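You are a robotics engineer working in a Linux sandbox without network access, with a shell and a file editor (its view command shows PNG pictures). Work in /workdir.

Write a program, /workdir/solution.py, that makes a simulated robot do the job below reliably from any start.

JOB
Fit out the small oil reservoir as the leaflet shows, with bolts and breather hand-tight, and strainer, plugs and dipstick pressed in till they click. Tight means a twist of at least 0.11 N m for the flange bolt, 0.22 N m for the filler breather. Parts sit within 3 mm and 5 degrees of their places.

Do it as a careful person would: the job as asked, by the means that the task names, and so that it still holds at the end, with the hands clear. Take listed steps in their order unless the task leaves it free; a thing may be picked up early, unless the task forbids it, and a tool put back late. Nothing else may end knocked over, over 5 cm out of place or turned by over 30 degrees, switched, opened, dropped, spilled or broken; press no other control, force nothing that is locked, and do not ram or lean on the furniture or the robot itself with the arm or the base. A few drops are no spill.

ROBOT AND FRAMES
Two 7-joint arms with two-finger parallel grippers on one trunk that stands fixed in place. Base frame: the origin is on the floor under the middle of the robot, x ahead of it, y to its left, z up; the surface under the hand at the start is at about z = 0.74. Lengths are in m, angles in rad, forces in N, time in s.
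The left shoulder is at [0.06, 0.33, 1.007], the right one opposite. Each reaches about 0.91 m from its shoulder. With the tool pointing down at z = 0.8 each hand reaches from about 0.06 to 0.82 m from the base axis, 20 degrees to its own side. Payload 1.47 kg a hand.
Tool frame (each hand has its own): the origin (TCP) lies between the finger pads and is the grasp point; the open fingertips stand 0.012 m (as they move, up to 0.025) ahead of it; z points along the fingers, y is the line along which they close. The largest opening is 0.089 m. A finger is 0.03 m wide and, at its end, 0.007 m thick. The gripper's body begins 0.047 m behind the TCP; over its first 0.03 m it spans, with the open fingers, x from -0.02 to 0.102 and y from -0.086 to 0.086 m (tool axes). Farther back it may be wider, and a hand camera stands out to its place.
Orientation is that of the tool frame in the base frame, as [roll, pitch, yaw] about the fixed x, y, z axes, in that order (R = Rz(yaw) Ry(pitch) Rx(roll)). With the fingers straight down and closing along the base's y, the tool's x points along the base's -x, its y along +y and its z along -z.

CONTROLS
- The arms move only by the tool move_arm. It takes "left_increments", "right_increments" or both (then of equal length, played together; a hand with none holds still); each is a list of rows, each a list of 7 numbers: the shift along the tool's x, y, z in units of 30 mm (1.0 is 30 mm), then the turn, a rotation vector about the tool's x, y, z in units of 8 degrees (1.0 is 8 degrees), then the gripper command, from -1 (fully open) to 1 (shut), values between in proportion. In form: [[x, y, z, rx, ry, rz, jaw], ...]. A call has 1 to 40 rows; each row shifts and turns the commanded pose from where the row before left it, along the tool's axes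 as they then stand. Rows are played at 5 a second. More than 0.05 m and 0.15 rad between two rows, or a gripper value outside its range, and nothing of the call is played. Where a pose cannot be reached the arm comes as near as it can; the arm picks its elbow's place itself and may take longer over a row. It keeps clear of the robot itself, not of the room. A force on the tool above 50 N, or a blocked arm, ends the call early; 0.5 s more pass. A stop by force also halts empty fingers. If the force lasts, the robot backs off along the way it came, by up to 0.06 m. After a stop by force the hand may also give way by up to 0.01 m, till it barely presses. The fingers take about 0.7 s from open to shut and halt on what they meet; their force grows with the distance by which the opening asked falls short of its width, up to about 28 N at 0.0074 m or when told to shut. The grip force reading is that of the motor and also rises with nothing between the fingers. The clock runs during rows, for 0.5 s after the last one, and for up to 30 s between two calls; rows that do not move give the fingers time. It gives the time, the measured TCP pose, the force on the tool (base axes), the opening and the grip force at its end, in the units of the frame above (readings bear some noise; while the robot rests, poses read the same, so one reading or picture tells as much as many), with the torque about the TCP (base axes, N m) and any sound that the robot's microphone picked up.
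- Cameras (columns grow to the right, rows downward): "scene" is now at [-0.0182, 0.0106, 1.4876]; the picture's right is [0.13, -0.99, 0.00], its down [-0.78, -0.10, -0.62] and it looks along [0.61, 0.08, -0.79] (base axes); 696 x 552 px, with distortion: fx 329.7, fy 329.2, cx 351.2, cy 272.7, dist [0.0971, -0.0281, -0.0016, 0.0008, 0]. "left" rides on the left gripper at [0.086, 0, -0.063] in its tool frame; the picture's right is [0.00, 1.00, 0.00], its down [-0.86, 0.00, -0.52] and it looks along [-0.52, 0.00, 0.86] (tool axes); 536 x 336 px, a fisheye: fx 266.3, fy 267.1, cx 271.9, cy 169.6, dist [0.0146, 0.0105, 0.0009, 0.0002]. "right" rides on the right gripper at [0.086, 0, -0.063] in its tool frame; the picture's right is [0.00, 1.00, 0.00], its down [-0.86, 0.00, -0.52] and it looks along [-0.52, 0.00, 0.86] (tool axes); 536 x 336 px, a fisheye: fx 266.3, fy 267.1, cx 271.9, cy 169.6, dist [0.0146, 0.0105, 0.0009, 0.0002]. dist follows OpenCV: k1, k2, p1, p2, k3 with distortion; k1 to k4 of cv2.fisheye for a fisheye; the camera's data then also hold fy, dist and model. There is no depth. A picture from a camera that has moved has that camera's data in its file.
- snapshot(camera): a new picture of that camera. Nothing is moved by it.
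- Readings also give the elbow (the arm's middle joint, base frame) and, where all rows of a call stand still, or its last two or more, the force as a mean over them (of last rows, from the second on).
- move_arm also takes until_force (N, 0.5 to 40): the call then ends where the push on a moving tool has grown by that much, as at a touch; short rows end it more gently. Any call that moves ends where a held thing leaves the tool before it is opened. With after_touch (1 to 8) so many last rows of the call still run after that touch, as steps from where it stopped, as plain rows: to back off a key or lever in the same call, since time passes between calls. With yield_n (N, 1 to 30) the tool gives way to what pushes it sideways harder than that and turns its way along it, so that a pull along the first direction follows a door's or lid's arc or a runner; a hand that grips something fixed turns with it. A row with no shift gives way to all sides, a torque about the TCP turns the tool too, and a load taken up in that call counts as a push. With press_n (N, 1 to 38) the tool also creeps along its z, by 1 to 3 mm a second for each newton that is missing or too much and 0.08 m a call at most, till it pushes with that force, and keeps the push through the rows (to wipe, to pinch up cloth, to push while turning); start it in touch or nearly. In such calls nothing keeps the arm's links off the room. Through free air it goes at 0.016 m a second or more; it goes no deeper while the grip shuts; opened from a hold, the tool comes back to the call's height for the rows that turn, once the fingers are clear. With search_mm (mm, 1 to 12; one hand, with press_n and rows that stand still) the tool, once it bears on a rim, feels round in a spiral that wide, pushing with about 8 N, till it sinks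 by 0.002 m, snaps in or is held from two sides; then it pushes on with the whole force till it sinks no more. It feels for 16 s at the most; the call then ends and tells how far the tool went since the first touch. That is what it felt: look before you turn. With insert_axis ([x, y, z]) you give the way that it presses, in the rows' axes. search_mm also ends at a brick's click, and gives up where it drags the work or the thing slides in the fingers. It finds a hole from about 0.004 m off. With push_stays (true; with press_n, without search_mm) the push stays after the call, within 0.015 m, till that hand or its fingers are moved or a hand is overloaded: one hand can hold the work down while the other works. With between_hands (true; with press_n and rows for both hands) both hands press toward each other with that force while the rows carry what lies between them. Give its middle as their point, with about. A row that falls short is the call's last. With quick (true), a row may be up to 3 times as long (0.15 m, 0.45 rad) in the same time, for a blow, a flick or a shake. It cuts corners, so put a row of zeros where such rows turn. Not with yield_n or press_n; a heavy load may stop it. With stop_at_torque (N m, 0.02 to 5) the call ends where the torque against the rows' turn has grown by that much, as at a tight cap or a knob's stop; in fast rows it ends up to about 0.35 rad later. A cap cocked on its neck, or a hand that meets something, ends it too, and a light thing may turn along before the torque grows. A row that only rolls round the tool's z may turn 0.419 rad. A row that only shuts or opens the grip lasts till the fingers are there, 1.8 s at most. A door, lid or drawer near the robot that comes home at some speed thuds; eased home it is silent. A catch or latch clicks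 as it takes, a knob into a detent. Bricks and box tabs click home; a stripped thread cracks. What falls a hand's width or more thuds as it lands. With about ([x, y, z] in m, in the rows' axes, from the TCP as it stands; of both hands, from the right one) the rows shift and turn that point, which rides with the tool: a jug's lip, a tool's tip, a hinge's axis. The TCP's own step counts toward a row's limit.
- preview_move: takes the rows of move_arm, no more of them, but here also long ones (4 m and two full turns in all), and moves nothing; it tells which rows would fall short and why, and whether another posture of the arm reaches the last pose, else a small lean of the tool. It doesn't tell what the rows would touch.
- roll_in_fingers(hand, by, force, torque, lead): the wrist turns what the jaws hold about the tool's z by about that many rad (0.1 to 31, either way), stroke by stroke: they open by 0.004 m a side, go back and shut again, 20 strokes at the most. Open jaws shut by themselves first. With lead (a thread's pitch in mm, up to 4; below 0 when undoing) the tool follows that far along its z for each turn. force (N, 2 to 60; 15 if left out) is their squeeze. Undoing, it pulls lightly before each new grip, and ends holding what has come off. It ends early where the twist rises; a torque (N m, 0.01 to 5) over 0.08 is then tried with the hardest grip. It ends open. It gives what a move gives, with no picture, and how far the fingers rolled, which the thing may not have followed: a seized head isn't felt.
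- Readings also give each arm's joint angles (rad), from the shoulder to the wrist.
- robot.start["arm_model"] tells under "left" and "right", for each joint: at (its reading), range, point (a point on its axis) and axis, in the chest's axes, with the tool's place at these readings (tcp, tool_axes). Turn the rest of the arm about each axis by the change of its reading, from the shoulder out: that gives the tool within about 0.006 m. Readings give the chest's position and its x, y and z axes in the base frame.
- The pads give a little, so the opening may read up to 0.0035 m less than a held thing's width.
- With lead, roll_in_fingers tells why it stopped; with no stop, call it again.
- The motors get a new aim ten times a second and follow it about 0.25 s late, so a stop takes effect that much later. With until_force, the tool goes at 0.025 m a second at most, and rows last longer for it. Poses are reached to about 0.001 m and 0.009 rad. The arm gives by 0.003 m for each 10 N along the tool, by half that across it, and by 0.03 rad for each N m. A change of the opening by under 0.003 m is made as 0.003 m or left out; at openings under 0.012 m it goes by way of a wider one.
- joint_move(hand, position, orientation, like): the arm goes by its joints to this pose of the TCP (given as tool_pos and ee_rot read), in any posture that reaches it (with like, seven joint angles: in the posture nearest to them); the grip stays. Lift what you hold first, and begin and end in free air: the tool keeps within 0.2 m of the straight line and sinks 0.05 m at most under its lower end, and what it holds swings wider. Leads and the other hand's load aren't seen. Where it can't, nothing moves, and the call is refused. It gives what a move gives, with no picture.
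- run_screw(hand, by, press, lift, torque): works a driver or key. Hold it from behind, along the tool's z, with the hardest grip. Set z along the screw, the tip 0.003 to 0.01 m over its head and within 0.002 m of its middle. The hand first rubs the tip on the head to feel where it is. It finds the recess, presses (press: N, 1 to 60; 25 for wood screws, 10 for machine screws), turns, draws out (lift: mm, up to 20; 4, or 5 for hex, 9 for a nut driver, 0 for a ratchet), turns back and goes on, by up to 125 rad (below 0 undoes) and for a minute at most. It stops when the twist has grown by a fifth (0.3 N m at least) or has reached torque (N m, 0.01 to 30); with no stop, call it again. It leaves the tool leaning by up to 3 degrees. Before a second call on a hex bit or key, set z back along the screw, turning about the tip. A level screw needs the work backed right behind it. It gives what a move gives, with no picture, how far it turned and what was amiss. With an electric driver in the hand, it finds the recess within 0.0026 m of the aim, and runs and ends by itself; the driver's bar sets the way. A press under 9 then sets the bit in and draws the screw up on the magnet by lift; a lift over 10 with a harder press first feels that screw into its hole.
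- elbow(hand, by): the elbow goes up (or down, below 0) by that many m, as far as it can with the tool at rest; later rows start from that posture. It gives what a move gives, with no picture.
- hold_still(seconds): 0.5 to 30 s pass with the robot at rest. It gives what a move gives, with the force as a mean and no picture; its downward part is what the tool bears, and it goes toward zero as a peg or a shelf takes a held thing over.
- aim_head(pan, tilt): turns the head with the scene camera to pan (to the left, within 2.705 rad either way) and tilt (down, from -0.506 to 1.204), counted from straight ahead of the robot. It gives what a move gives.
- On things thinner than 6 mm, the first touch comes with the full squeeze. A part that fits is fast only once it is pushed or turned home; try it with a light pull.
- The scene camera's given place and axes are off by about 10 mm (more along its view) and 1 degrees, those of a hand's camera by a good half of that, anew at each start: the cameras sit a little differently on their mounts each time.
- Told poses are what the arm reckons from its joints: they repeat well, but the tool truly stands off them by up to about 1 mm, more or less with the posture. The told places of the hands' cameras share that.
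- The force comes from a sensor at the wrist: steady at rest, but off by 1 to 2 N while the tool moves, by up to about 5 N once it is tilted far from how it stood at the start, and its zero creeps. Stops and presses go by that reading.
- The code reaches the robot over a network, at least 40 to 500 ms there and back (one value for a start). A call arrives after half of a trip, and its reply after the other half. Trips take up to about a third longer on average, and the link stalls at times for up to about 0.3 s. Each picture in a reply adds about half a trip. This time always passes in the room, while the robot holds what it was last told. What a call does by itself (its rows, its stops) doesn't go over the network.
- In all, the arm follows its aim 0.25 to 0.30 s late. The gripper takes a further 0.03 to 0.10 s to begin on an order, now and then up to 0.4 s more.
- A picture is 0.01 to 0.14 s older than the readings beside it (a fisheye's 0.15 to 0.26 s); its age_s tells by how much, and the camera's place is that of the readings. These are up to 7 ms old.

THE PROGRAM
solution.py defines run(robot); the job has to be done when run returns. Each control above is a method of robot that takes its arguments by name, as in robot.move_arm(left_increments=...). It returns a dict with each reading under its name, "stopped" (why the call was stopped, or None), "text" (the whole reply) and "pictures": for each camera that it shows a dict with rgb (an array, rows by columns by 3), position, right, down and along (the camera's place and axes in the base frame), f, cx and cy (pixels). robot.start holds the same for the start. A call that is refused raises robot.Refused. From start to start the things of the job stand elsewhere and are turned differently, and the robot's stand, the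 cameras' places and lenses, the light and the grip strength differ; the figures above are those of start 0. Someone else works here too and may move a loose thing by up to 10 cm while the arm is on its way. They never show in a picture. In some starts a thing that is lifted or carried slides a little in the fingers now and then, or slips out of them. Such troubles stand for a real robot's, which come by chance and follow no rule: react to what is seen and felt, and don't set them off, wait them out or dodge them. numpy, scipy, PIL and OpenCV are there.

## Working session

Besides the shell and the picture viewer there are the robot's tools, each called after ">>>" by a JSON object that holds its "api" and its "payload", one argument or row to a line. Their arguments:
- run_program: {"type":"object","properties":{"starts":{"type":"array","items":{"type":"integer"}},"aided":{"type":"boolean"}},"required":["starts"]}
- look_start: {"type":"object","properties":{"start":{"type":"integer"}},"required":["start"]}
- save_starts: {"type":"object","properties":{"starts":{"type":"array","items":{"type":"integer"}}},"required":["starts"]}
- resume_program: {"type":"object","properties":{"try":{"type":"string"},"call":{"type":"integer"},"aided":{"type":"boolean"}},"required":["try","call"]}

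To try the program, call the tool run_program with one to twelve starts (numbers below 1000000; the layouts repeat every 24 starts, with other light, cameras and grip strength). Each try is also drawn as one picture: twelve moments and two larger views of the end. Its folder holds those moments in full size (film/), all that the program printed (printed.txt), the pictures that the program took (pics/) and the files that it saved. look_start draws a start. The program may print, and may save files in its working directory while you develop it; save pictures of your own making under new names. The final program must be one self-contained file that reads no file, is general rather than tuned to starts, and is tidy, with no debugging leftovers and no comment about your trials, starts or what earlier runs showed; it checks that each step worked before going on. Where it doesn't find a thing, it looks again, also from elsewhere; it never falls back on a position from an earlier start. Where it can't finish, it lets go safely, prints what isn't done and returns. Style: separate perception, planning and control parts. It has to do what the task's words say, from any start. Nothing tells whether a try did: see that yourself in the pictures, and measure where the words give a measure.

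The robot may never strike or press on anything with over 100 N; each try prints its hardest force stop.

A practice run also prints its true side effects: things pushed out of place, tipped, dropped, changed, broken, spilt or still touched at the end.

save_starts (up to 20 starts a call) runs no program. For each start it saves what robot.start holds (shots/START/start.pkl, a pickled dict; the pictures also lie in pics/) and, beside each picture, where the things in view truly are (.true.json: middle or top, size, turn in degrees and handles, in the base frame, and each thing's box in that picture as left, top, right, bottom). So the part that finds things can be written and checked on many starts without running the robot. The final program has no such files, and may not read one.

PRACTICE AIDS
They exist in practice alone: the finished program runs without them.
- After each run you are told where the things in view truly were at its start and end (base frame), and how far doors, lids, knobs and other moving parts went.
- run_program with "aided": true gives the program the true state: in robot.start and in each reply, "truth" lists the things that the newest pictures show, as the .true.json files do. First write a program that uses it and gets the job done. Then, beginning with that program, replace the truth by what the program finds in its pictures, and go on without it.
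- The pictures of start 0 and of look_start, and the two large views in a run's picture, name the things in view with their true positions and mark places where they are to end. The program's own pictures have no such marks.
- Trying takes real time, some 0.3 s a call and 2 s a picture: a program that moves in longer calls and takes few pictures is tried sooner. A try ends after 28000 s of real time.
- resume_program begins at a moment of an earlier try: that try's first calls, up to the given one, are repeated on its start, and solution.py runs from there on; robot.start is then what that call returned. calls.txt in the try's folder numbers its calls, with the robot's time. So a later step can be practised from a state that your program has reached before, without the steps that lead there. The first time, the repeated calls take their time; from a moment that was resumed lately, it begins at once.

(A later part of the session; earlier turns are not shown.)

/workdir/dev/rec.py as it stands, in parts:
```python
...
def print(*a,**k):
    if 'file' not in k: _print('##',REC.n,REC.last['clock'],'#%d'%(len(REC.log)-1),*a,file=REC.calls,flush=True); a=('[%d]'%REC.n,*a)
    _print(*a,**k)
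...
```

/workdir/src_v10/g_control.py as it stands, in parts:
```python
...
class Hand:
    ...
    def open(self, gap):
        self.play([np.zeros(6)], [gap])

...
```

```bash
cd /workdir; python3 - <<'EOF'
L=[l.split() for l in open('runs/049_start340/calls.txt')]
t=0;o=[]
for l in L:
    d=float(l[1])-t;t=float(l[1])
    o.append(('\n[%s]S'%l[0] if o and 'S' not in ''.join(o[-7:]) else 'S') if l[3]=='snapshot' else ('J' if l[3]=='joint_move' else '%.1f'%d))
print(' '.join(o))
EOF
ls runs/049_start339/pics | grep png | tr '\n' ' ' | tail -c 700; cat dev/pv.py
```

```text
J J 1.3 
[4]S 5.1 1.3 S 7.8 S 4.9 S 9.5 S 2.4 5.1 1.5 1.3 1.3 2.4 1.5 1.3 4.5 J 4.7 1.3 
[26]S 7.4 S 4.4 S 9.5 S 2.4 5.2 2.1 2.5 1.5 1.4 4.4 J 1.7 4.3 1.5 
[44]S 1.2 3.2 S 1.2 2.8 S 1.2 2.7 S 1.5 4.6 J 1.7 4.1 1.5 S 1.2 3.1 S 1.3 2.7 S 1.2 2.7 S 31.4 4.7 J 1.1 4.0 1.4 S 4.2 S 28.0 6.4 S 1.9 4.8 1.4 2.2 1.8 2.4 4.3 1.5 3.0 1.2 2.3 1.5 2.5 
[95]S 4.2 S 15.3 4.2 S 1.8 5.1 1.2 2.5 1.6 2.3 1.3 4.4 
[109]S 1.7 1.2 1.3 8.5 2.5 2.4 2.5 2.5 2.1 2.4 1.5 2.9 1.5 
[123]S 4.2 S 3.7 2.6 1.5 S 1.9 5.1 2.2 1.1 2.3 1.3 7.7 2.1 
[138]S 1.9 2.8 1.3 2.3 1.4 1.4 2.7 
[146]S 1.4 3.8 1.5 S 4.3 S 9.1 1.6 1.4 S 1.8 5.1 1.3 1.3 1.2 3.1 1.0 2.3 1.3 4.8 2.1 
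[168]S 2.1 1.3 1.3 2.6 1.3 2.2 1.6 1.3 3.1 
[178]S 5.0 J 1.1 3.9 1.5 S 1.4 4.7 S 5.6 4.0 J 1.5 5.8 3.9 S 1.4 5.1 2.9 1.0 2.3 2.1 3.5 1.5 
[203]S 1.6 2.3 1.3 2.3 1.7 1.5 1.3 
[211]S 2.1 4.9 S 3.9 2.3 1.1 6.8 1.7 3.5 1.3 1.3 2.4 1.8 5.6 1.8 4.1 1.3 1.9 1.7 7.0 1.7 4.1 1.3 1.3 1.7 1.1 7.2 1.8 3.5 1.2 1.3 1.3 1.7 1.1 8.8 2.1 2.1 3.5 1.3 1.2 1.7 1.6 7.6 1.2 1.7 2.3 1.3 5.3 J 1.1 3.3 2.1 
[264]S 4.2 S 7.9 3.9 S 1.8 5.1 1.2 2.5 1.0 2.3 1.3 4.7 2.1 
[279]S 1.5 2.3 1.3 2.2 1.7 1.5 1.5 
[287]S 4.2 3.3 1.2 S 3.8 2.2 1.1 6.7 2.5 4.1 1.3 1.2 1.3 1.7 1.1 7.0 1.3 4.1 1.2 1.7 1.3 7.1 1.3 4.1 1.2 1.7 1.1 7.0 1.3 4.1 1.3 1.7 1.1 9.0 3.2 1.3 1.3 1.3 1.2 2.4 1.3 4.6 J 1.4 4.8 1.5 
[334]S 5.0 S 5.8 4.8 S 1.8 5.1 1.3 2.5 1.6 2.3 1.2 9.0 1.3 1.4 
[350]S 1.5 2.3 1.2 2.3 1.7 1.5 1.5 
[358]S 4.9 2.1 1.5 S 4.0 1.6 1.1 7.1 1.7 4.0 1.4 1.2 1.7 1.1 7.1 1.2 4.1 1.3 1.7 1.1 7.1 1.2 4.1 1.3 1.8 1.0 7.1 1.3 4.1 1.3 1.9 1.0 6.9 1.2 1.3 1.3 1.3 2.2 1.3 4.7 J 1.7 5.5 4.5 
[403]S 1.7 2.8 S 7.3 2.1 1.5 S 1.8 5.1 3.4 1.6 2.3 1.3 3.7 1.5 
[419]S 1.6 2.7 1.2 2.3 1.5 2.4 1.3 
[427]S 2.5 3.4 1.2 S 4.0 1.7 1.1 5.8 1.7 4.1 1.3 1.7 1.6 7.1 1.7 4.1 1.2 1.8 1.6 7.9 2.0 3.5 1.3 2.5 1.2 5.6 1.7 4.1 1.3 1.8 1.0 8.9 4.6 1.3 1.2 1.3 2.3 1.5 3.2 1.5 
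[468]S 6.5 S 5.6 6.7 J 1.4 6.3 3.0 S 1.4 5.1 1.3 2.3 1.6 2.3 2.2 3.3 2.0 
[487]S 1.7 3.8 1.2 2.4 1.5 1.5 1.5 
[495]S 1.7 5.7 J 1.1 4.9 1.4 S 5.5 S 9.7 5.1 S 1.9 5.1 1.2 2.5 1.6 2.3 1.4 4.2 1.5 
[517]S 1.7 2.9 1.3 2.3 1.4 2.2 S 2.1 6.3 1.5 S 3.9 1.9 1.6 6.6 1.3 3.5 1.2 1.3 1.9 1.1 5.7 1.2 4.1 1.3 1.8 1.7 9.6 5.1 2.9 4.2 1.3 1.2 1.9 1.6 5.0 1.3 1.3 1.3 1.3 2.3 1.4 4.0 1.5 
[562]S 4.3 S 4.5 3.3 S 1.8 5.1 1.3 2.4 1.7 2.3 1.3 4.2 2.1 
[577]S 1.7 1.8 2.5 2.5 1.3 2.4 1.3 2.3 1.5 2.5 1.5 
[589]S 4.4 1.5 S 6.1 2.1 5.1 S 1.4 4.9 1.3 2.3 1.1 2.3 2.5 2.3 2.2 
[606]S 1.6 1.3 1.8 2.5 2.5 2.5 2.4 1.3 2.3 1.5 2.3 1.3 
[619]S 4.3 S 8.2 2.3 S 1.9 5.0 1.3 2.3 1.6 3.1 1.3 4.5 2.1 
[634]S 1.6 7.9 2.5 2.5 2.4 2.5 1.3 2.2 1.3 2.3 5.1 J
png 346_right.png 356_right.png 361_right.png 410_right.png 412_right.png 416_right.png 425_right.png 433_right.png 436_right.png 477_right.png 480_right.png 485_right.png 499_left.png 500_right.png 515_left.png 524_left.png 527_left.png 572_right.png 574_right.png 578_right.png 588_right.png 598_right.png 602_right.png 604_right.png 607_right.png 619_right.png 627_right.png 629_right.png 631_right.png 639_right.png 641_right.png 644_right.png 654_right.png 662_right.png 666_right.png 700_right.png 702_right.png 705_right.png 714_right.png 724_right.png 727_right.png 730_right.png 739_right.png 752_right.png 754_right.png 757_right.png 767_right.png 771_right.png 773_right.png 776_right.png # pv.py RUN n n n ... : montage of a run's pictures
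import cv2,numpy as np,sys,glob
r=glob.glob(f'/workdir/runs/{sys.argv[1]}*')[-1]+'/pics/'; ims=[]
for n in sys.argv[2:]:
    im=cv2.imread(glob.glob(r+'%03d_*.png'%int(n))[0]); cv2.putText(im,n,(5,20),0,.7,(0,255,255),2); ims.append(im)
k=3 if len(ims)>4 else 2
while len(ims)%k: ims.append(ims[0]*0)
m=np.vstack([np.hstack(ims[i:i+k]) for i in range(0,len(ims),k)])
cv2.imwrite('/workdir/tmp/a.png',m if k==3 else cv2.resize(m,None,fx=1.5,fy=1.5,interpolation=cv2.INTER_CUBIC))
```

View /workdir/runs/049_start340/film.png

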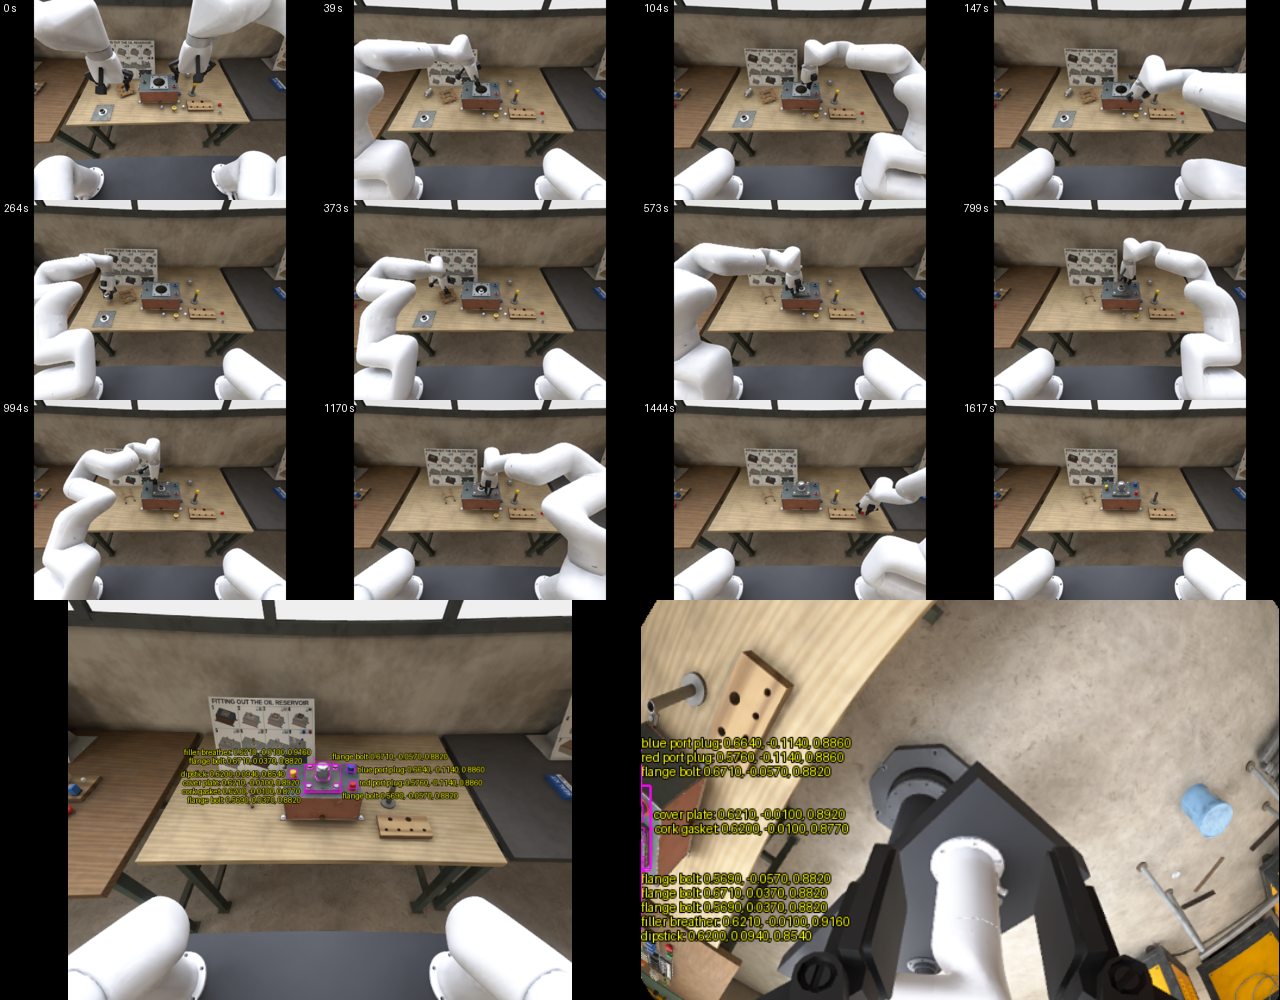

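```bash
cd /workdir && cat > solution.py <<'EOF'
def run(robot):
    s=robot.start
    print(s['clock'],s.get('stops so far'),s.get('stopped'),s['left_wrist_force'],s['left_torque'],s['right_wrist_force'])
EOF
sed -n '543,552p' runs/049_start340/calls.txt
```

```text
543 1375.2 s move_arm
544 1376.9 s move_arm
545 1386.5 s move_arm
546 1391.6 s move_arm
547 1394.5 s move_arm
548 1398.7 s move_arm
549 1400.0 s move_arm
550 1401.2 s move_arm
551 1403.1 s move_arm
552 1404.7 s move_arm
```

>>> {"api": "resume_program", "payload": {
  "try": "049_start340",
  "call": 530
}}

```text
start 340: the program ran to its end; ended at 1343 s after 0 calls; force stops 0; side effects: ot breather is still touched; picture: runs/050_start340/film.png
truly, at the start (base frame, m): cork gasket middle [0.668, 0.261, 0.755], turned -66.0 degrees; cover plate middle [0.458, 0.385, 0.753], turned 90.0 degrees; filler screen middle [0.464, -0.115, 0.758], turned -98.0 degrees; suction strainer middle [0.69, 0.423, 0.761], turned 167.0 degrees; flange bolt middle [0.441, -0.432, 0.752], turned 0.0 degrees; flange bolt middle [0.485, -0.027, 0.752], turned -112.0 degrees; flange bolt middle [0.486, -0.184, 0.752], turned -132.0 degrees; filler breather middle [0.825, -0.27, 0.763], turned -166.0 degrees; red port plug middle [0.5, -0.451, 0.752], turned 118.0 degrees; blue port plug middle [0.613, -0.169, 0.752], turned 119.0 degrees; dipstick middle [0.618, -0.275, 0.808], turned -125.0 degrees; bolt holder middle [0.5, -0.305, 0.751], turned -90.0 degrees
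truly, at the end (base frame, m): cork gasket middle [0.62, -0.01, 0.877], turned 90.0 degrees; cover plate middle [0.621, -0.01, 0.892], turned 90.0 degrees; filler screen middle [0.621, -0.01, 0.895], turned -83.0 degrees; suction strainer middle [0.62, -0.01, 0.832], turned -45.0 degrees; flange bolt middle [0.569, -0.057, 0.882], turned -22.0 degrees; flange bolt middle [0.671, -0.057, 0.882], turned 0.0 degrees; flange bolt middle [0.671, 0.037, 0.882], turned 158.0 degrees; flange bolt middle [0.569, 0.037, 0.882], turned -98.0 degrees; filler breather middle [0.621, -0.01, 0.92], turned 134.0 degrees; red port plug middle [0.5, -0.451, 0.752], turned 118.0 degrees; blue port plug middle [0.613, -0.169, 0.752], turned 119.0 degrees; dipstick middle [0.618, -0.275, 0.808], turned -125.0 degrees; dipstick stand middle [0.618, -0.275, 0.79], turned -125.0 degrees; gasket rest middle [0.668, 0.261, 0.747], turned -66.0 degrees; bolt holder middle [0.5, -0.305, 0.751], turned -90.0 degrees; leaflet middle [0.889, 0.233, 0.873], turned -90.0 degrees
1342.6 None None [-0.6, 0.3, -0.4] [-0.1, -0.09, -0.01] [-3.7, -1.7, -0.1]
```

>>> {"api": "resume_program", "payload": {
  "try": "049_start340",
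  "call": 558
}}

```text
start 340: the program ran to its end; ended at 1417 s after 0 calls; force stops 0; side effects: none; picture: runs/051_start340/film.png
truly, at the start (base frame, m): cork gasket middle [0.668, 0.261, 0.755], turned -66.0 degrees; cover plate middle [0.458, 0.385, 0.753], turned 90.0 degrees; filler screen middle [0.464, -0.115, 0.758], turned -98.0 degrees; suction strainer middle [0.69, 0.423, 0.761], turned 167.0 degrees; flange bolt middle [0.441, -0.432, 0.752], turned 0.0 degrees; flange bolt middle [0.485, -0.027, 0.752], turned -112.0 degrees; flange bolt middle [0.486, -0.184, 0.752], turned -132.0 degrees; filler breather middle [0.825, -0.27, 0.763], turned -166.0 degrees; red port plug middle [0.5, -0.451, 0.752], turned 118.0 degrees; blue port plug middle [0.613, -0.169, 0.752], turned 119.0 degrees; dipstick middle [0.618, -0.275, 0.808], turned -125.0 degrees; bolt holder middle [0.5, -0.305, 0.751], turned -90.0 degrees
truly, at the end (base frame, m): cork gasket middle [0.62, -0.01, 0.877], turned 90.0 degrees; cover plate middle [0.621, -0.01, 0.892], turned 90.0 degrees; flange bolt middle [0.569, -0.057, 0.882], turned -22.0 degrees; flange bolt middle [0.671, -0.057, 0.882], turned 0.0 degrees; flange bolt middle [0.671, 0.037, 0.882], turned 158.0 degrees; flange bolt middle [0.569, 0.037, 0.882], turned -98.0 degrees; filler breather middle [0.621, -0.01, 0.916], turned 129.0 degrees; red port plug middle [0.5, -0.451, 0.752], turned 118.0 degrees; blue port plug middle [0.613, -0.169, 0.752], turned 119.0 degrees; dipstick middle [0.618, -0.275, 0.808], turned -125.0 degrees; dipstick stand middle [0.618, -0.275, 0.79], turned -125.0 degrees; gasket rest middle [0.668, 0.261, 0.747], turned -66.0 degrees; leaflet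 middle [0.889, 0.233, 0.873], turned -90.0 degrees; bolt holder middle [0.5, -0.305, 0.751], turned -90.0 degrees
1417.2 None None [-0.4, 0.4, -0.2] [-0.1, -0.08, -0.02] [-0.7, -0.6, -0.3]
```

>>> {"api": "resume_program", "payload": {
  "try": "049_start340",
  "call": 612
}}

```text
start 340: the program ran to its end; ended at 1534 s after 0 calls; force stops 1, the hardest at 50 N; side effects: ot plug blue is still touched; picture: runs/052_start340/film.png
truly, at the start (base frame, m): cork gasket middle [0.668, 0.261, 0.755], turned -66.0 degrees; cover plate middle [0.458, 0.385, 0.753], turned 90.0 degrees; filler screen middle [0.464, -0.115, 0.758], turned -98.0 degrees; suction strainer middle [0.69, 0.423, 0.761], turned 167.0 degrees; flange bolt middle [0.441, -0.432, 0.752], turned 0.0 degrees; flange bolt middle [0.485, -0.027, 0.752], turned -112.0 degrees; flange bolt middle [0.486, -0.184, 0.752], turned -132.0 degrees; filler breather middle [0.825, -0.27, 0.763], turned -166.0 degrees; red port plug middle [0.5, -0.451, 0.752], turned 118.0 degrees; blue port plug middle [0.613, -0.169, 0.752], turned 119.0 degrees; dipstick middle [0.618, -0.275, 0.808], turned -125.0 degrees; bolt holder middle [0.5, -0.305, 0.751], turned -90.0 degrees
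truly, at the end (base frame, m): cork gasket middle [0.62, -0.01, 0.877], turned 90.0 degrees; cover plate middle [0.621, -0.01, 0.892], turned 90.0 degrees; flange bolt middle [0.569, -0.057, 0.882], turned -22.0 degrees; flange bolt middle [0.671, -0.057, 0.882], turned 0.0 degrees; flange bolt middle [0.671, 0.037, 0.882], turned 158.0 degrees; flange bolt middle [0.569, 0.037, 0.882], turned -98.0 degrees; filler breather middle [0.621, -0.01, 0.916], turned 129.0 degrees; red port plug middle [0.576, -0.114, 0.886], turned 162.0 degrees; blue port plug middle [0.664, -0.114, 0.886], turned 119.0 degrees; dipstick middle [0.618, -0.275, 0.808], turned -125.0 degrees; dipstick stand middle [0.618, -0.275, 0.79], turned -125.0 degrees; bolt holder middle [0.5, -0.305, 0.751], turned -90.0 degrees; gasket rest middle [0.668, 0.261, 0.747], turned -66.0 degrees; leaflet middle [0.889, 0.233, 0.873], turned -90.0 degrees
1534.0 1, the hardest at 50 N None [-0.1, 0.4, -0.2] [-0.1, -0.03, -0.03] [-0.2, 0.3, 27.4]
```

>>> {"api": "resume_program", "payload": {
  "try": "049_start340",
  "call": 582
}}

```text
start 340: the program ran to its end; ended at 1470 s after 0 calls; force stops 1, the hardest at 50 N; side effects: ot plug red is still touched; picture: runs/053_start340/film.png
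truly, at the start (base frame, m): cork gasket middle [0.668, 0.261, 0.755], turned -66.0 degrees; cover plate middle [0.458, 0.385, 0.753], turned 90.0 degrees; filler screen middle [0.464, -0.115, 0.758], turned -98.0 degrees; suction strainer middle [0.69, 0.423, 0.761], turned 167.0 degrees; flange bolt middle [0.441, -0.432, 0.752], turned 0.0 degrees; flange bolt middle [0.485, -0.027, 0.752], turned -112.0 degrees; flange bolt middle [0.486, -0.184, 0.752], turned -132.0 degrees; filler breather middle [0.825, -0.27, 0.763], turned -166.0 degrees; red port plug middle [0.5, -0.451, 0.752], turned 118.0 degrees; blue port plug middle [0.613, -0.169, 0.752], turned 119.0 degrees; dipstick middle [0.618, -0.275, 0.808], turned -125.0 degrees; bolt holder middle [0.5, -0.305, 0.751], turned -90.0 degrees
truly, at the end (base frame, m): cork gasket middle [0.62, -0.01, 0.877], turned 90.0 degrees; cover plate middle [0.621, -0.01, 0.892], turned 90.0 degrees; flange bolt middle [0.569, -0.057, 0.882], turned -22.0 degrees; flange bolt middle [0.671, -0.057, 0.882], turned 0.0 degrees; flange bolt middle [0.671, 0.037, 0.882], turned 158.0 degrees; flange bolt middle [0.569, 0.037, 0.882], turned -98.0 degrees; filler breather middle [0.621, -0.01, 0.916], turned 129.0 degrees; red port plug middle [0.576, -0.114, 0.886], turned 162.0 degrees; blue port plug middle [0.613, -0.169, 0.752], turned 119.0 degrees; dipstick middle [0.618, -0.275, 0.808], turned -125.0 degrees; dipstick stand middle [0.618, -0.275, 0.79], turned -125.0 degrees; bolt holder middle [0.5, -0.305, 0.751], turned -90.0 degrees; gasket rest middle [0.668, 0.261, 0.747], turned -66.0 degrees
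1469.5 1, the hardest at 50 N stopped in row 3 (right hand): the force on the tool passed its limit at 50 N (the readings are from after the stop); the commanded pose is now the measured one [-0.2, 0.5, -0.2] [-0.11, -0.05, -0.01] [-0.6, -0.3, -0.1]
```

```bash
cd /workdir && cp tmp/final_v10.py solution.py && python3 dev/pv.py 049_start339 604 607 619 627 629 631 639 641 644 654 662 666
```

```text
(no output)
```

View /workdir/tmp/a.png

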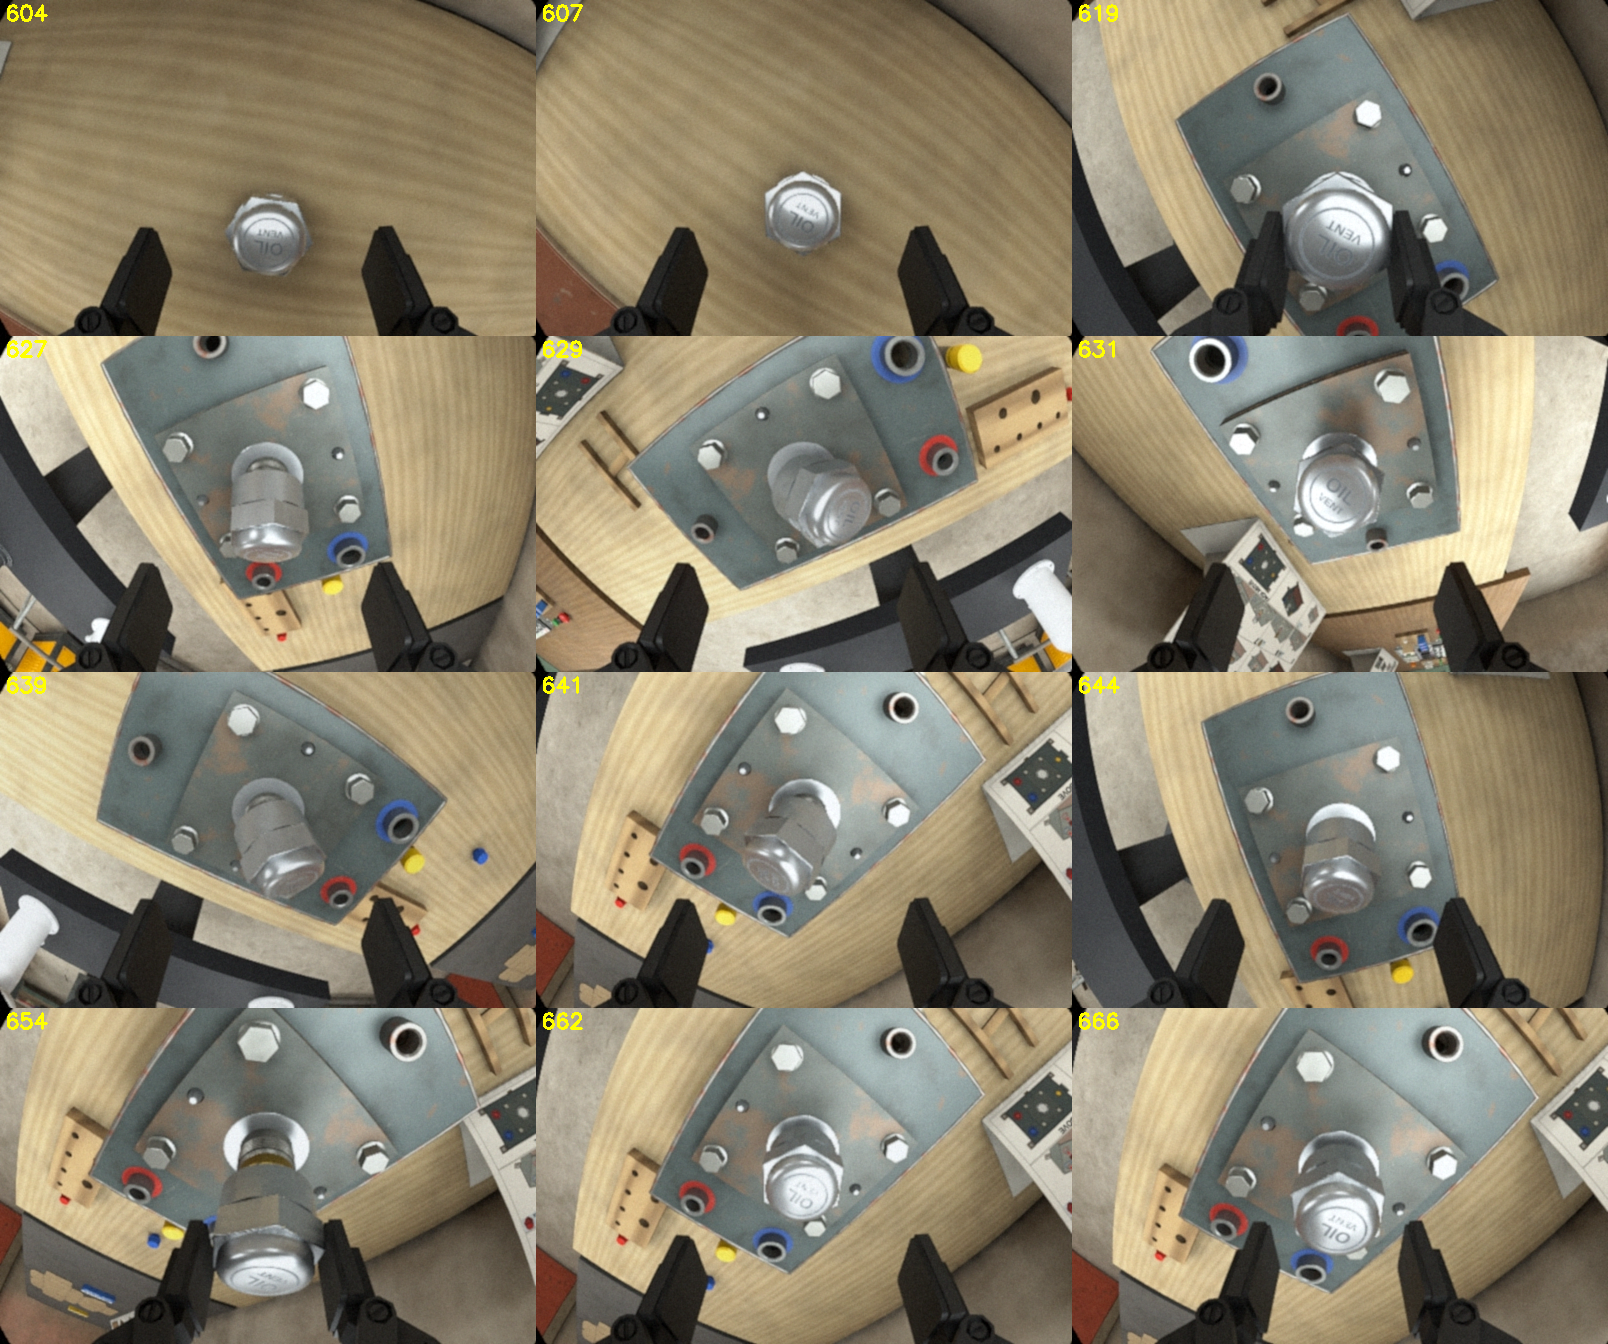

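```bash
cd /workdir && cmp solution.py tmp/final_v10.py && cmp solution.py runs/049_start340/solution.py && echo same; df -h /workdir | tail -1
```

```text
same
/dev/vda        252G  6.3G   75G   8% /
```

>>> {"api": "run_program", "payload": {
  "starts": [348,349,350,351,352,353,354,355,356,357,358,359]
}}

```text
start 348: the program ran to its end; ended at 1614 s after 707 calls; force stops 0; side effects: none; picture: runs/054_start348/film.png
truly, at the start (base frame, m): cork gasket middle [0.567, 0.316, 0.755], turned -86.0 degrees; cover plate middle [0.394, 0.188, 0.753], turned 88.0 degrees; filler screen middle [0.362, -0.165, 0.758], turned -162.0 degrees; suction strainer middle [0.597, 0.463, 0.761], turned -133.0 degrees; flange bolt middle [0.561, -0.292, 0.752], turned -73.0 degrees; flange bolt middle [0.514, -0.431, 0.752], turned 53.0 degrees; flange bolt middle [0.58, -0.22, 0.752], turned 79.0 degrees; filler breather middle [0.556, -0.358, 0.763], turned 74.0 degrees; red port plug middle [0.661, -0.156, 0.752], turned -126.0 degrees; blue port plug middle [0.399, -0.011, 0.752], turned -58.0 degrees; dipstick middle [0.583, -0.128, 0.808], turned -58.0 degrees; bolt holder middle [0.45, -0.255, 0.751], turned -90.0 degrees; dipstick stand middle [0.583, -0.128, 0.79], turned -58.0 degrees; gasket rest middle [0.567, 0.316, 0.747], turned -86.0 degrees
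truly, at the end (base frame, m): cork gasket middle [0.57, 0.04, 0.877], turned -90.0 degrees; cover plate middle [0.57, 0.039, 0.892], turned 90.0 degrees; flange bolt middle [0.519, 0.087, 0.882], turned -38.0 degrees; flange bolt middle [0.621, 0.087, 0.882], turned -157.0 degrees; flange bolt middle [0.519, -0.007, 0.882], turned 112.0 degrees; flange bolt middle [0.621, -0.007, 0.882], turned 97.0 degrees; filler breather middle [0.57, 0.039, 0.916], turned 96.0 degrees; red port plug middle [0.526, -0.064, 0.886], turned -111.0 degrees; blue port plug middle [0.614, -0.064, 0.886], turned -42.0 degrees; dipstick middle [0.57, 0.144, 0.854], turned -27.0 degrees
All parts are fitted.

start 349: the program ran to its end; ended at 1395 s after 654 calls; force stops 0; side effects: none; picture: runs/054_start349/film.png
truly, at the start (base frame, m): cork gasket middle [0.687, 0.276, 0.755], turned -104.0 degrees; cover plate middle [0.461, 0.165, 0.753], turned -109.0 degrees; filler screen middle [0.791, -0.372, 0.758], turned -11.0 degrees; suction strainer middle [0.53, 0.333, 0.761], turned -117.0 degrees; flange bolt middle [0.571, -0.461, 0.752], turned 160.0 degrees; flange bolt middle [0.494, -0.121, 0.752], turned 152.0 degrees; flange bolt middle [0.402, -0.368, 0.752], turned 164.0 degrees; flange bolt middle [0.614, -0.182, 0.752], turned 28.0 degrees; filler breather middle [0.824, -0.286, 0.763], turned -120.0 degrees; red port plug middle [0.411, -0.204, 0.752], turned 107.0 degrees; blue port plug middle [0.457, -0.174, 0.752], turned -23.0 degrees; dipstick middle [0.682, -0.258, 0.808], turned -89.0 degrees; gasket rest middle [0.687, 0.276, 0.747], turned -104.0 degrees
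truly, at the end (base frame, m): cork gasket middle [0.621, -0.01, 0.877], turned 90.0 degrees; cover plate middle [0.621, -0.01, 0.892], turned -90.0 degrees; flange bolt middle [0.671, -0.057, 0.882], turned -169.0 degrees; flange bolt middle [0.569, -0.057, 0.882], turned 163.0 degrees; flange bolt middle [0.569, 0.037, 0.882], turned -155.0 degrees; flange bolt middle [0.671, 0.037, 0.882], turned 24.0 degrees; filler breather middle [0.621, -0.01, 0.916], turned -21.0 degrees; red port plug middle [0.576, -0.114, 0.886], turned 108.0 degrees; blue port plug middle [0.664, -0.114, 0.886], turned -24.0 degrees; dipstick middle [0.62, 0.094, 0.854], turned -48.0 degrees
All parts are fitted.

start 350: the program ran to its end; ended at 1800 s after 731 calls; force stops 0; side effects: none; picture: runs/054_start350/film.png
truly, at the start (base frame, m): cork gasket middle [0.553, 0.233, 0.755], turned -95.0 degrees; cover plate middle [0.337, 0.291, 0.753], turned 36.0 degrees; filler screen middle [0.555, -0.303, 0.758], turned -75.0 degrees; suction strainer middle [0.373, 0.484, 0.761], turned -115.0 degrees; flange bolt middle [0.64, -0.134, 0.752], turned -73.0 degrees; flange bolt middle [0.336, -0.079, 0.752], turned 102.0 degrees; flange bolt middle [0.349, -0.468, 0.752], turned 117.0 degrees; flange bolt middle [0.333, -0.156, 0.752], turned 104.0 degrees; filler breather middle [0.558, -0.375, 0.763], turned -61.0 degrees; red port plug middle [0.556, -0.243, 0.752], turned 165.0 degrees; blue port plug middle [0.288, -0.066, 0.752], turned -131.0 degrees; dipstick middle [0.487, -0.225, 0.808], turned -92.0 degrees; dipstick stand middle [0.487, -0.225, 0.79], turned -92.0 degrees; bolt holder middle [0.35, -0.305, 0.751], turned -90.0 degrees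; gasket rest middle [0.553, 0.233, 0.747], turned -95.0 degrees
truly, at the end (base frame, m): cork gasket middle [0.47, -0.01, 0.877], turned -90.0 degrees; cover plate middle [0.47, -0.011, 0.892], turned 90.0 degrees; flange bolt middle [0.419, 0.037, 0.882], turned -37.0 degrees; flange bolt middle [0.521, -0.057, 0.882], turned -54.0 degrees; flange bolt middle [0.521, 0.037, 0.882], turned 31.0 degrees; flange bolt middle [0.419, -0.057, 0.882], turned 113.0 degrees; filler breather middle [0.47, -0.01, 0.916], turned -22.0 degrees; red port plug middle [0.426, -0.114, 0.886], turned -179.0 degrees; blue port plug middle [0.514, -0.114, 0.886], turned -116.0 degrees; dipstick middle [0.47, 0.094, 0.854], turned -60.0 degrees; bolt holder middle [0.35, -0.305, 0.751], turned -90.0 degrees
Trying again: the bolt is not where it was.
Trying again: the bolt is not where it was.
All parts are fitted.

start 351: the program ran to its end; ended at 1816 s after 764 calls; force stops 0; side effects: none; picture: runs/054_start351/film.png
truly, at the start (base frame, m): cork gasket middle [0.665, 0.134, 0.755], turned -117.0 degrees; cover plate middle [0.408, 0.188, 0.753], turned -162.0 degrees; filler screen middle [0.598, -0.473, 0.758], turned -82.0 degrees; suction strainer middle [0.566, 0.317, 0.761], turned -96.0 degrees; flange bolt middle [0.355, -0.499, 0.752], turned -98.0 degrees; flange bolt middle [0.585, -0.415, 0.752], turned -94.0 degrees; flange bolt middle [0.36, -0.326, 0.752], turned -151.0 degrees; flange bolt middle [0.542, -0.357, 0.752], turned -94.0 degrees; filler breather middle [0.771, -0.314, 0.763], turned 121.0 degrees; blue port plug middle [0.495, -0.554, 0.752], turned -99.0 degrees; dipstick middle [0.664, -0.317, 0.808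], turned -101.0 degrees; gasket rest middle [0.665, 0.134, 0.747], turned -117.0 degrees; bolt holder middle [0.45, -0.405, 0.751], turned -90.0 degrees
truly, at the end (base frame, m): cork gasket middle [0.57, -0.11, 0.877], turned 90.0 degrees; cover plate middle [0.57, -0.11, 0.892], turned 90.0 degrees; flange bolt middle [0.621, -0.157, 0.882], turned -38.0 degrees; flange bolt middle [0.621, -0.063, 0.882], turned -53.0 degrees; flange bolt middle [0.519, -0.157, 0.882], turned -114.0 degrees; flange bolt middle [0.519, -0.063, 0.882], turned -53.0 degrees; filler breather middle [0.57, -0.11, 0.916], turned 145.0 degrees; red port plug middle [0.526, -0.214, 0.886], turned 173.0 degrees; blue port plug middle [0.614, -0.214, 0.886], turned -7.0 degrees; dipstick middle [0.57, -0.006, 0.854], turned -71.0 degrees; bolt holder middle [0.45, -0.405, 0.751], turned -90.0 degrees
Trying again: the blue plug has slipped out of the fingers.
All parts are fitted.

start 352: the program ran to its end; ended at 3368 s after 1328 calls; force stops 0; side effects: none; picture: runs/054_start352/film.png
truly, at the start (base frame, m): cork gasket middle [0.579, 0.27, 0.755], turned -81.0 degrees; cover plate middle [0.599, 0.507, 0.753], turned 160.0 degrees; filler screen middle [0.741, -0.269, 0.758], turned 116.0 degrees; suction strainer middle [0.487, 0.105, 0.761], turned 174.0 degrees; flange bolt middle [0.471, 0.036, 0.752], turned 64.0 degrees; flange bolt middle [0.746, -0.112, 0.752], turned 128.0 degrees; flange bolt middle [0.426, -0.081, 0.752], turned 82.0 degrees; flange bolt middle [0.681, -0.361, 0.752], turned 134.0 degrees; filler breather middle [0.852, -0.269, 0.763], turned -162.0 degrees; red port plug middle [0.485, -0.112, 0.752], turned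 -126.0 degrees; blue port plug middle [0.483, -0.398, 0.752], turned 112.0 degrees; dipstick middle [0.682, -0.173, 0.808], turned -101.0 degrees; gasket rest middle [0.579, 0.27, 0.747], turned -81.0 degrees; bolt holder middle [0.5, -0.255, 0.751], turned -90.0 degrees
truly, at the end (base frame, m): cork gasket middle [0.62, 0.039, 0.877], turned -90.0 degrees; cover plate middle [0.62, 0.039, 0.892], turned 90.0 degrees; filler screen middle [0.741, -0.269, 0.758], turned 116.0 degrees; flange bolt middle [0.569, 0.087, 0.882], turned 52.0 degrees; flange bolt middle [0.671, -0.007, 0.882], turned 142.0 degrees; flange bolt middle [0.509, -0.047, 0.751], turned -153.0 degrees; flange bolt middle [0.569, -0.007, 0.882], turned 171.0 degrees; filler breather middle [0.852, -0.269, 0.763], turned -162.0 degrees; red port plug middle [0.485, -0.112, 0.752], turned -126.0 degrees; blue port plug middle [0.483, -0.398, 0.752], turned 112.0 degrees; dipstick middle [0.682, -0.173, 0.808], turned -101.0 degrees
Trying again: the bolt has slipped out of the fingers.
Trying again: the bolt is not where it was.
Trying again: no bolt is in sight.
Trying again: the bolt is not where it was.
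Trying again: no bolt is in sight.
Trying again: the bolt is not where it was.
Trying again: the bolt is not where it was.
Trying again: the bolt is not where it was.
Trying again: the bolt is not where it was.
Trying again: the fingers did not shut on the bolt as they should.
Giving up: too many tries have failed.
Not fitted: bolt, screen, breather, blue plug, red plug, dipstick.

start 353: the program ran to its end; ended at 1912 s after 833 calls; force stops 0; side effects: none; picture: runs/054_start353/film.png
truly, at the start (base frame, m): cork gasket middle [0.715, 0.21, 0.755], turned -90.0 degrees; cover plate middle [0.542, 0.186, 0.753], turned -66.0 degrees; filler screen middle [0.471, -0.232, 0.758], turned -79.0 degrees; suction strainer middle [0.647, 0.334, 0.761], turned 112.0 degrees; flange bolt middle [0.716, -0.527, 0.752], turned 180.0 degrees; flange bolt middle [0.634, -0.403, 0.752], turned 111.0 degrees; flange bolt middle [0.51, -0.484, 0.752], turned 166.0 degrees; flange bolt middle [0.548, -0.008, 0.752], turned 48.0 degrees; filler breather middle [0.921, -0.19, 0.763], turned 121.0 degrees; red port plug middle [0.659, -0.48, 0.752], turned -179.0 degrees; blue port plug middle [0.783, -0.334, 0.752], turned -137.0 degrees; dipstick middle [0.641, -0.207, 0.808], turned -120.0 degrees
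truly, at the end (base frame, m): cork gasket middle [0.67, -0.06, 0.877], turned -90.0 degrees; cover plate middle [0.67, -0.06, 0.892], turned -90.0 degrees; flange bolt middle [0.619, -0.013, 0.882], turned -128.0 degrees; flange bolt middle [0.721, -0.013, 0.882], turned 156.0 degrees; flange bolt middle [0.619, -0.107, 0.882], turned -143.0 degrees; flange bolt middle [0.721, -0.107, 0.882], turned 37.0 degrees; filler breather middle [0.67, -0.06, 0.916], turned -170.0 degrees; red port plug middle [0.626, -0.164, 0.886], turned -149.0 degrees; blue port plug middle [0.714, -0.164, 0.886], turned -123.0 degrees; dipstick middle [0.67, 0.044, 0.854], turned 179.0 degrees
Trying again: something has moved round the bolt.
All parts are fitted.

start 354: the program ran to its end; ended at 1585 s after 719 calls; force stops 0; side effects: none; picture: runs/054_start354/film.png
truly, at the start (base frame, m): cork gasket middle [0.515, 0.295, 0.755], turned -103.0 degrees; cover plate middle [0.329, 0.209, 0.753], turned -84.0 degrees; filler screen middle [0.626, -0.363, 0.758], turned 24.0 degrees; suction strainer middle [0.463, 0.412, 0.761], turned 6.0 degrees; flange bolt middle [0.67, -0.15, 0.752], turned 59.0 degrees; flange bolt middle [0.359, -0.475, 0.752], turned 128.0 degrees; flange bolt middle [0.738, -0.065, 0.752], turned -113.0 degrees; flange bolt middle [0.429, -0.162, 0.752], turned 131.0 degrees; filler breather middle [0.72, -0.238, 0.763], turned -79.0 degrees; red port plug middle [0.573, -0.344, 0.752], turned -91.0 degrees; blue port plug middle [0.533, -0.453, 0.752], turned -1.0 degrees; dipstick middle [0.478, -0.248, 0.808], turned -81.0 degrees; gasket rest middle [0.515, 0.295, 0.747], turned -103.0 degrees; dipstick stand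 middle [0.478, -0.248, 0.79], turned -81.0 degrees; bolt holder middle [0.35, -0.305, 0.751], turned -90.0 degrees
truly, at the end (base frame, m): cork gasket middle [0.47, -0.01, 0.877], turned -90.0 degrees; cover plate middle [0.47, -0.01, 0.892], turned -90.0 degrees; flange bolt middle [0.419, -0.057, 0.882], turned 98.0 degrees; flange bolt middle [0.521, -0.057, 0.882], turned -175.0 degrees; flange bolt middle [0.521, 0.037, 0.882], turned -98.0 degrees; flange bolt middle [0.419, 0.037, 0.882], turned -24.0 degrees; filler breather middle [0.47, -0.01, 0.916], turned -50.0 degrees; red port plug middle [0.426, -0.114, 0.886], turned -61.0 degrees; blue port plug middle [0.514, -0.114, 0.886], turned -82.0 degrees; dipstick middle [0.47, 0.094, 0.854], turned -52.0 degrees; bolt holder middle [0.35, -0.305, 0.751], turned -90.0 degrees
Trying again: the blue plug has slipped out of the fingers.
All parts are fitted.

start 355: the program ran to its end; ended at 1438 s after 665 calls; force stops 0; side effects: none; picture: runs/054_start355/film.png
truly, at the start (base frame, m): cork gasket middle [0.478, 0.266, 0.755], turned -105.0 degrees; cover plate middle [0.307, 0.093, 0.753], turned 5.0 degrees; filler screen middle [0.269, -0.058, 0.758], turned -125.0 degrees; suction strainer middle [0.312, 0.329, 0.761], turned 167.0 degrees; flange bolt middle [0.668, -0.089, 0.752], turned 64.0 degrees; flange bolt middle [0.539, -0.435, 0.752], turned 75.0 degrees; flange bolt middle [0.393, -0.465, 0.752], turned -136.0 degrees; flange bolt middle [0.575, -0.311, 0.752], turned 162.0 degrees; filler breather middle [0.248, -0.29, 0.763], turned -137.0 degrees; red port plug middle [0.35, -0.018, 0.752], turned 108.0 degrees; blue port plug middle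 [0.341, -0.08, 0.752], turned -64.0 degrees; dipstick middle [0.592, -0.252, 0.808], turned -87.0 degrees; gasket rest middle [0.478, 0.266, 0.747], turned -105.0 degrees; leaflet middle [0.788, 0.259, 0.873], turned -79.0 degrees; bolt holder middle [0.35, -0.305, 0.751], turned -90.0 degrees
truly, at the end (base frame, m): cork gasket middle [0.469, -0.01, 0.877], turned -90.0 degrees; cover plate middle [0.47, -0.01, 0.892], turned -90.0 degrees; filler screen middle [0.471, -0.01, 0.895], turned -136.0 degrees; suction strainer middle [0.47, -0.01, 0.832], turned 45.0 degrees; flange bolt middle [0.419, -0.057, 0.882], turned 79.0 degrees; flange bolt middle [0.521, -0.057, 0.882], turned 110.0 degrees; flange bolt middle [0.419, 0.037, 0.882], turned -88.0 degrees; flange bolt middle [0.521, 0.037, 0.882], turned -159.0 degrees; filler breather middle [0.47, -0.01, 0.916], turned 158.0 degrees; red port plug middle [0.426, -0.114, 0.886], turned 93.0 degrees; blue port plug middle [0.514, -0.114, 0.886], turned -79.0 degrees; dipstick middle [0.47, 0.094, 0.854], turned -56.0 degrees; bolt holder middle [0.35, -0.305, 0.751], turned -90.0 degrees
All parts are fitted.

start 356: the program ran to its end; ended at 1658 s after 694 calls; force stops 0; side effects: none; picture: runs/054_start356/film.png
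truly, at the start (base frame, m): cork gasket middle [0.584, 0.261, 0.755], turned -92.0 degrees; cover plate middle [0.407, 0.301, 0.753], turned -87.0 degrees; suction strainer middle [0.429, 0.479, 0.761], turned -42.0 degrees; flange bolt middle [0.32, 0.155, 0.752], turned 35.0 degrees; flange bolt middle [0.353, 0.011, 0.752], turned 52.0 degrees; flange bolt middle [0.632, -0.284, 0.752], turned 77.0 degrees; flange bolt middle [0.613, -0.347, 0.752], turned 87.0 degrees; filler breather middle [0.414, -0.43, 0.763], turned -49.0 degrees; red port plug middle [0.486, -0.408, 0.752], turned -53.0 degrees; blue port plug middle [0.627, -0.096, 0.752], turned 140.0 degrees; dipstick middle [0.557, -0.191, 0.808], turned -71.0 degrees; bolt holder middle [0.4, -0.255, 0.751], turned -90.0 degrees; dipstick stand middle [0.557, -0.191, 0.79], turned -71.0 degrees; gasket rest middle [0.584, 0.261, 0.747], turned -92.0 degrees
truly, at the end (base frame, m): cork gasket middle [0.52, 0.04, 0.877], turned -90.0 degrees; cover plate middle [0.521, 0.04, 0.892], turned -90.0 degrees; filler screen middle [0.52, 0.04, 0.895], turned -71.0 degrees; flange bolt middle [0.571, 0.087, 0.882], turned 52.0 degrees; flange bolt middle [0.469, 0.087, 0.882], turned 83.0 degrees; flange bolt middle [0.469, -0.007, 0.882], turned 111.0 degrees; flange bolt middle [0.571, -0.007, 0.882], turned 127.0 degrees; filler breather middle [0.521, 0.04, 0.916], turned -7.0 degrees; red port plug middle [0.476, -0.064, 0.886], turned -7.0 degrees; blue port plug middle [0.564, -0.064, 0.886], turned 155.0 degrees; dipstick middle [0.52, 0.144, 0.854], turned 94.0 degrees
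Trying again: the fingers met something on their way to the cover.
Trying again: the cover is not where it was.
All parts are fitted.

start 357: the program ran to its end; ended at 1731 s after 728 calls; force stops 0; side effects: none; picture: runs/054_start357/film.png
truly, at the start (base frame, m): cork gasket middle [0.661, 0.336, 0.755], turned -95.0 degrees; cover plate middle [0.495, 0.365, 0.753], turned 6.0 degrees; filler screen middle [0.436, -0.365, 0.758], turned -163.0 degrees; suction strainer middle [0.423, 0.123, 0.761], turned -97.0 degrees; flange bolt middle [0.634, -0.294, 0.752], turned -78.0 degrees; flange bolt middle [0.806, -0.418, 0.752], turned -140.0 degrees; flange bolt middle [0.475, -0.014, 0.752], turned 112.0 degrees; flange bolt middle [0.39, -0.121, 0.752], turned -67.0 degrees; filler breather middle [0.748, -0.199, 0.763], turned 112.0 degrees; red port plug middle [0.458, 0.044, 0.752], turned 85.0 degrees; blue port plug middle [0.408, -0.246, 0.752], turned -95.0 degrees; dipstick middle [0.654, -0.138, 0.808], turned -113.0 degrees; bolt holder middle [0.535, -0.274, 0.751], turned -89.0 degrees; dipstick stand middle [0.654, -0.138, 0.79], turned -113.0 degrees; gasket rest middle [0.661, 0.336, 0.747], turned -95.0 degrees
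truly, at the end (base frame, m): cork gasket middle [0.62, 0.04, 0.877], turned -90.0 degrees; cover plate middle [0.62, 0.039, 0.892], turned -90.0 degrees; flange bolt middle [0.671, -0.007, 0.882], turned 36.0 degrees; flange bolt middle [0.569, -0.007, 0.882], turned -114.0 degrees; flange bolt middle [0.569, 0.087, 0.882], turned 106.0 degrees; flange bolt middle [0.671, 0.087, 0.882], turned -32.0 degrees; filler breather middle [0.62, 0.039, 0.916], turned 126.0 degrees; red port plug middle [0.576, -0.064, 0.886], turned 86.0 degrees; blue port plug middle [0.664, -0.064, 0.886], turned -80.0 degrees; dipstick middle [0.62, 0.144, 0.854], turned -109.0 degrees
All parts are fitted.

start 358: the program ran to its end; ended at 1554 s after 677 calls; force stops 0; side effects: none; picture: runs/054_start358/film.png
truly, at the start (base frame, m): cork gasket middle [0.502, 0.177, 0.755], turned -92.0 degrees; cover plate middle [0.312, 0.045, 0.753], turned 179.0 degrees; filler screen middle [0.579, -0.286, 0.758], turned -153.0 degrees; suction strainer middle [0.382, 0.284, 0.761], turned -2.0 degrees; flange bolt middle [0.368, -0.292, 0.752], turned -113.0 degrees; flange bolt middle [0.279, -0.574, 0.752], turned 80.0 degrees; flange bolt middle [0.443, -0.279, 0.752], turned 66.0 degrees; filler breather middle [0.297, -0.242, 0.763], turned -55.0 degrees; red port plug middle [0.266, -0.32, 0.752], turned 144.0 degrees; blue port plug middle [0.367, -0.533, 0.752], turned 113.0 degrees; dipstick middle [0.525, -0.376, 0.808], turned -60.0 degrees; gasket rest middle [0.502, 0.177, 0.747], turned -92.0 degrees
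truly, at the end (base frame, m): cork gasket middle [0.47, -0.11, 0.877], turned -90.0 degrees; cover plate middle [0.47, -0.11, 0.892], turned -90.0 degrees; filler screen middle [0.471, -0.11, 0.895], turned -123.0 degrees; flange bolt middle [0.419, -0.157, 0.882], turned -93.0 degrees; flange bolt middle [0.419, -0.063, 0.882], turned 160.0 degrees; flange bolt middle [0.521, -0.157, 0.882], turned 174.0 degrees; flange bolt middle [0.521, -0.063, 0.882], turned 84.0 degrees; filler breather middle [0.47, -0.11, 0.916], turned -50.0 degrees; red port plug middle [0.426, -0.214, 0.886], turned 160.0 degrees; blue port plug middle [0.514, -0.214, 0.886], turned 158.0 degrees; dipstick middle [0.47, -0.006, 0.854], turned -11.0 degrees; bolt holder middle [0.387, -0.426, 0.751], turned -67.0 degrees
Trying again: the bolt is not where it was.
All parts are fitted.

start 359: the program ran to its end; ended at 1780 s after 860 calls; force stops 0; side effects: none; picture: runs/054_start359/film.png
truly, at the start (base frame, m): cork gasket middle [0.706, 0.26, 0.755], turned -68.0 degrees; cover plate middle [0.514, 0.083, 0.753], turned -7.0 degrees; filler screen middle [0.463, -0.338, 0.758], turned -111.0 degrees; suction strainer middle [0.557, 0.238, 0.761], turned 12.0 degrees; flange bolt middle [0.753, -0.212, 0.764], turned -105.0 degrees; flange bolt middle [0.472, -0.407, 0.752], turned 66.0 degrees; flange bolt middle [0.453, -0.255, 0.752], turned 2.0 degrees; flange bolt middle [0.637, -0.358, 0.752], turned -68.0 degrees; filler breather middle [0.516, -0.155, 0.763], turned 102.0 degrees; red port plug middle [0.59, -0.459, 0.752], turned -35.0 degrees; blue port plug middle [0.726, -0.442, 0.752], turned -178.0 degrees; dipstick middle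 [0.71, -0.295, 0.808], turned -63.0 degrees; bolt holder middle [0.55, -0.355, 0.751], turned -90.0 degrees
truly, at the end (base frame, m): cork gasket middle [0.67, -0.061, 0.877], turned -90.0 degrees; cover plate middle [0.67, -0.06, 0.892], turned -90.0 degrees; filler screen middle [0.67, -0.061, 0.895], turned -81.0 degrees; suction strainer middle [0.67, -0.06, 0.832], turned 90.0 degrees; flange bolt middle [0.721, -0.107, 0.882], turned -113.0 degrees; flange bolt middle [0.619, -0.013, 0.882], turned 99.0 degrees; flange bolt middle [0.721, -0.013, 0.882], turned -34.0 degrees; flange bolt middle [0.619, -0.107, 0.882], turned -47.0 degrees; filler breather middle [0.67, -0.06, 0.916], turned 84.0 degrees; red port plug middle [0.626, -0.164, 0.886], turned -5.0 degrees; blue port plug middle [0.714, -0.164, 0.886], turned -148.0 degrees; dipstick middle [0.67, 0.044, 0.854], turned -29.0 degrees
Trying again: the cover has slipped out of the fingers.
All parts are fitted.
```

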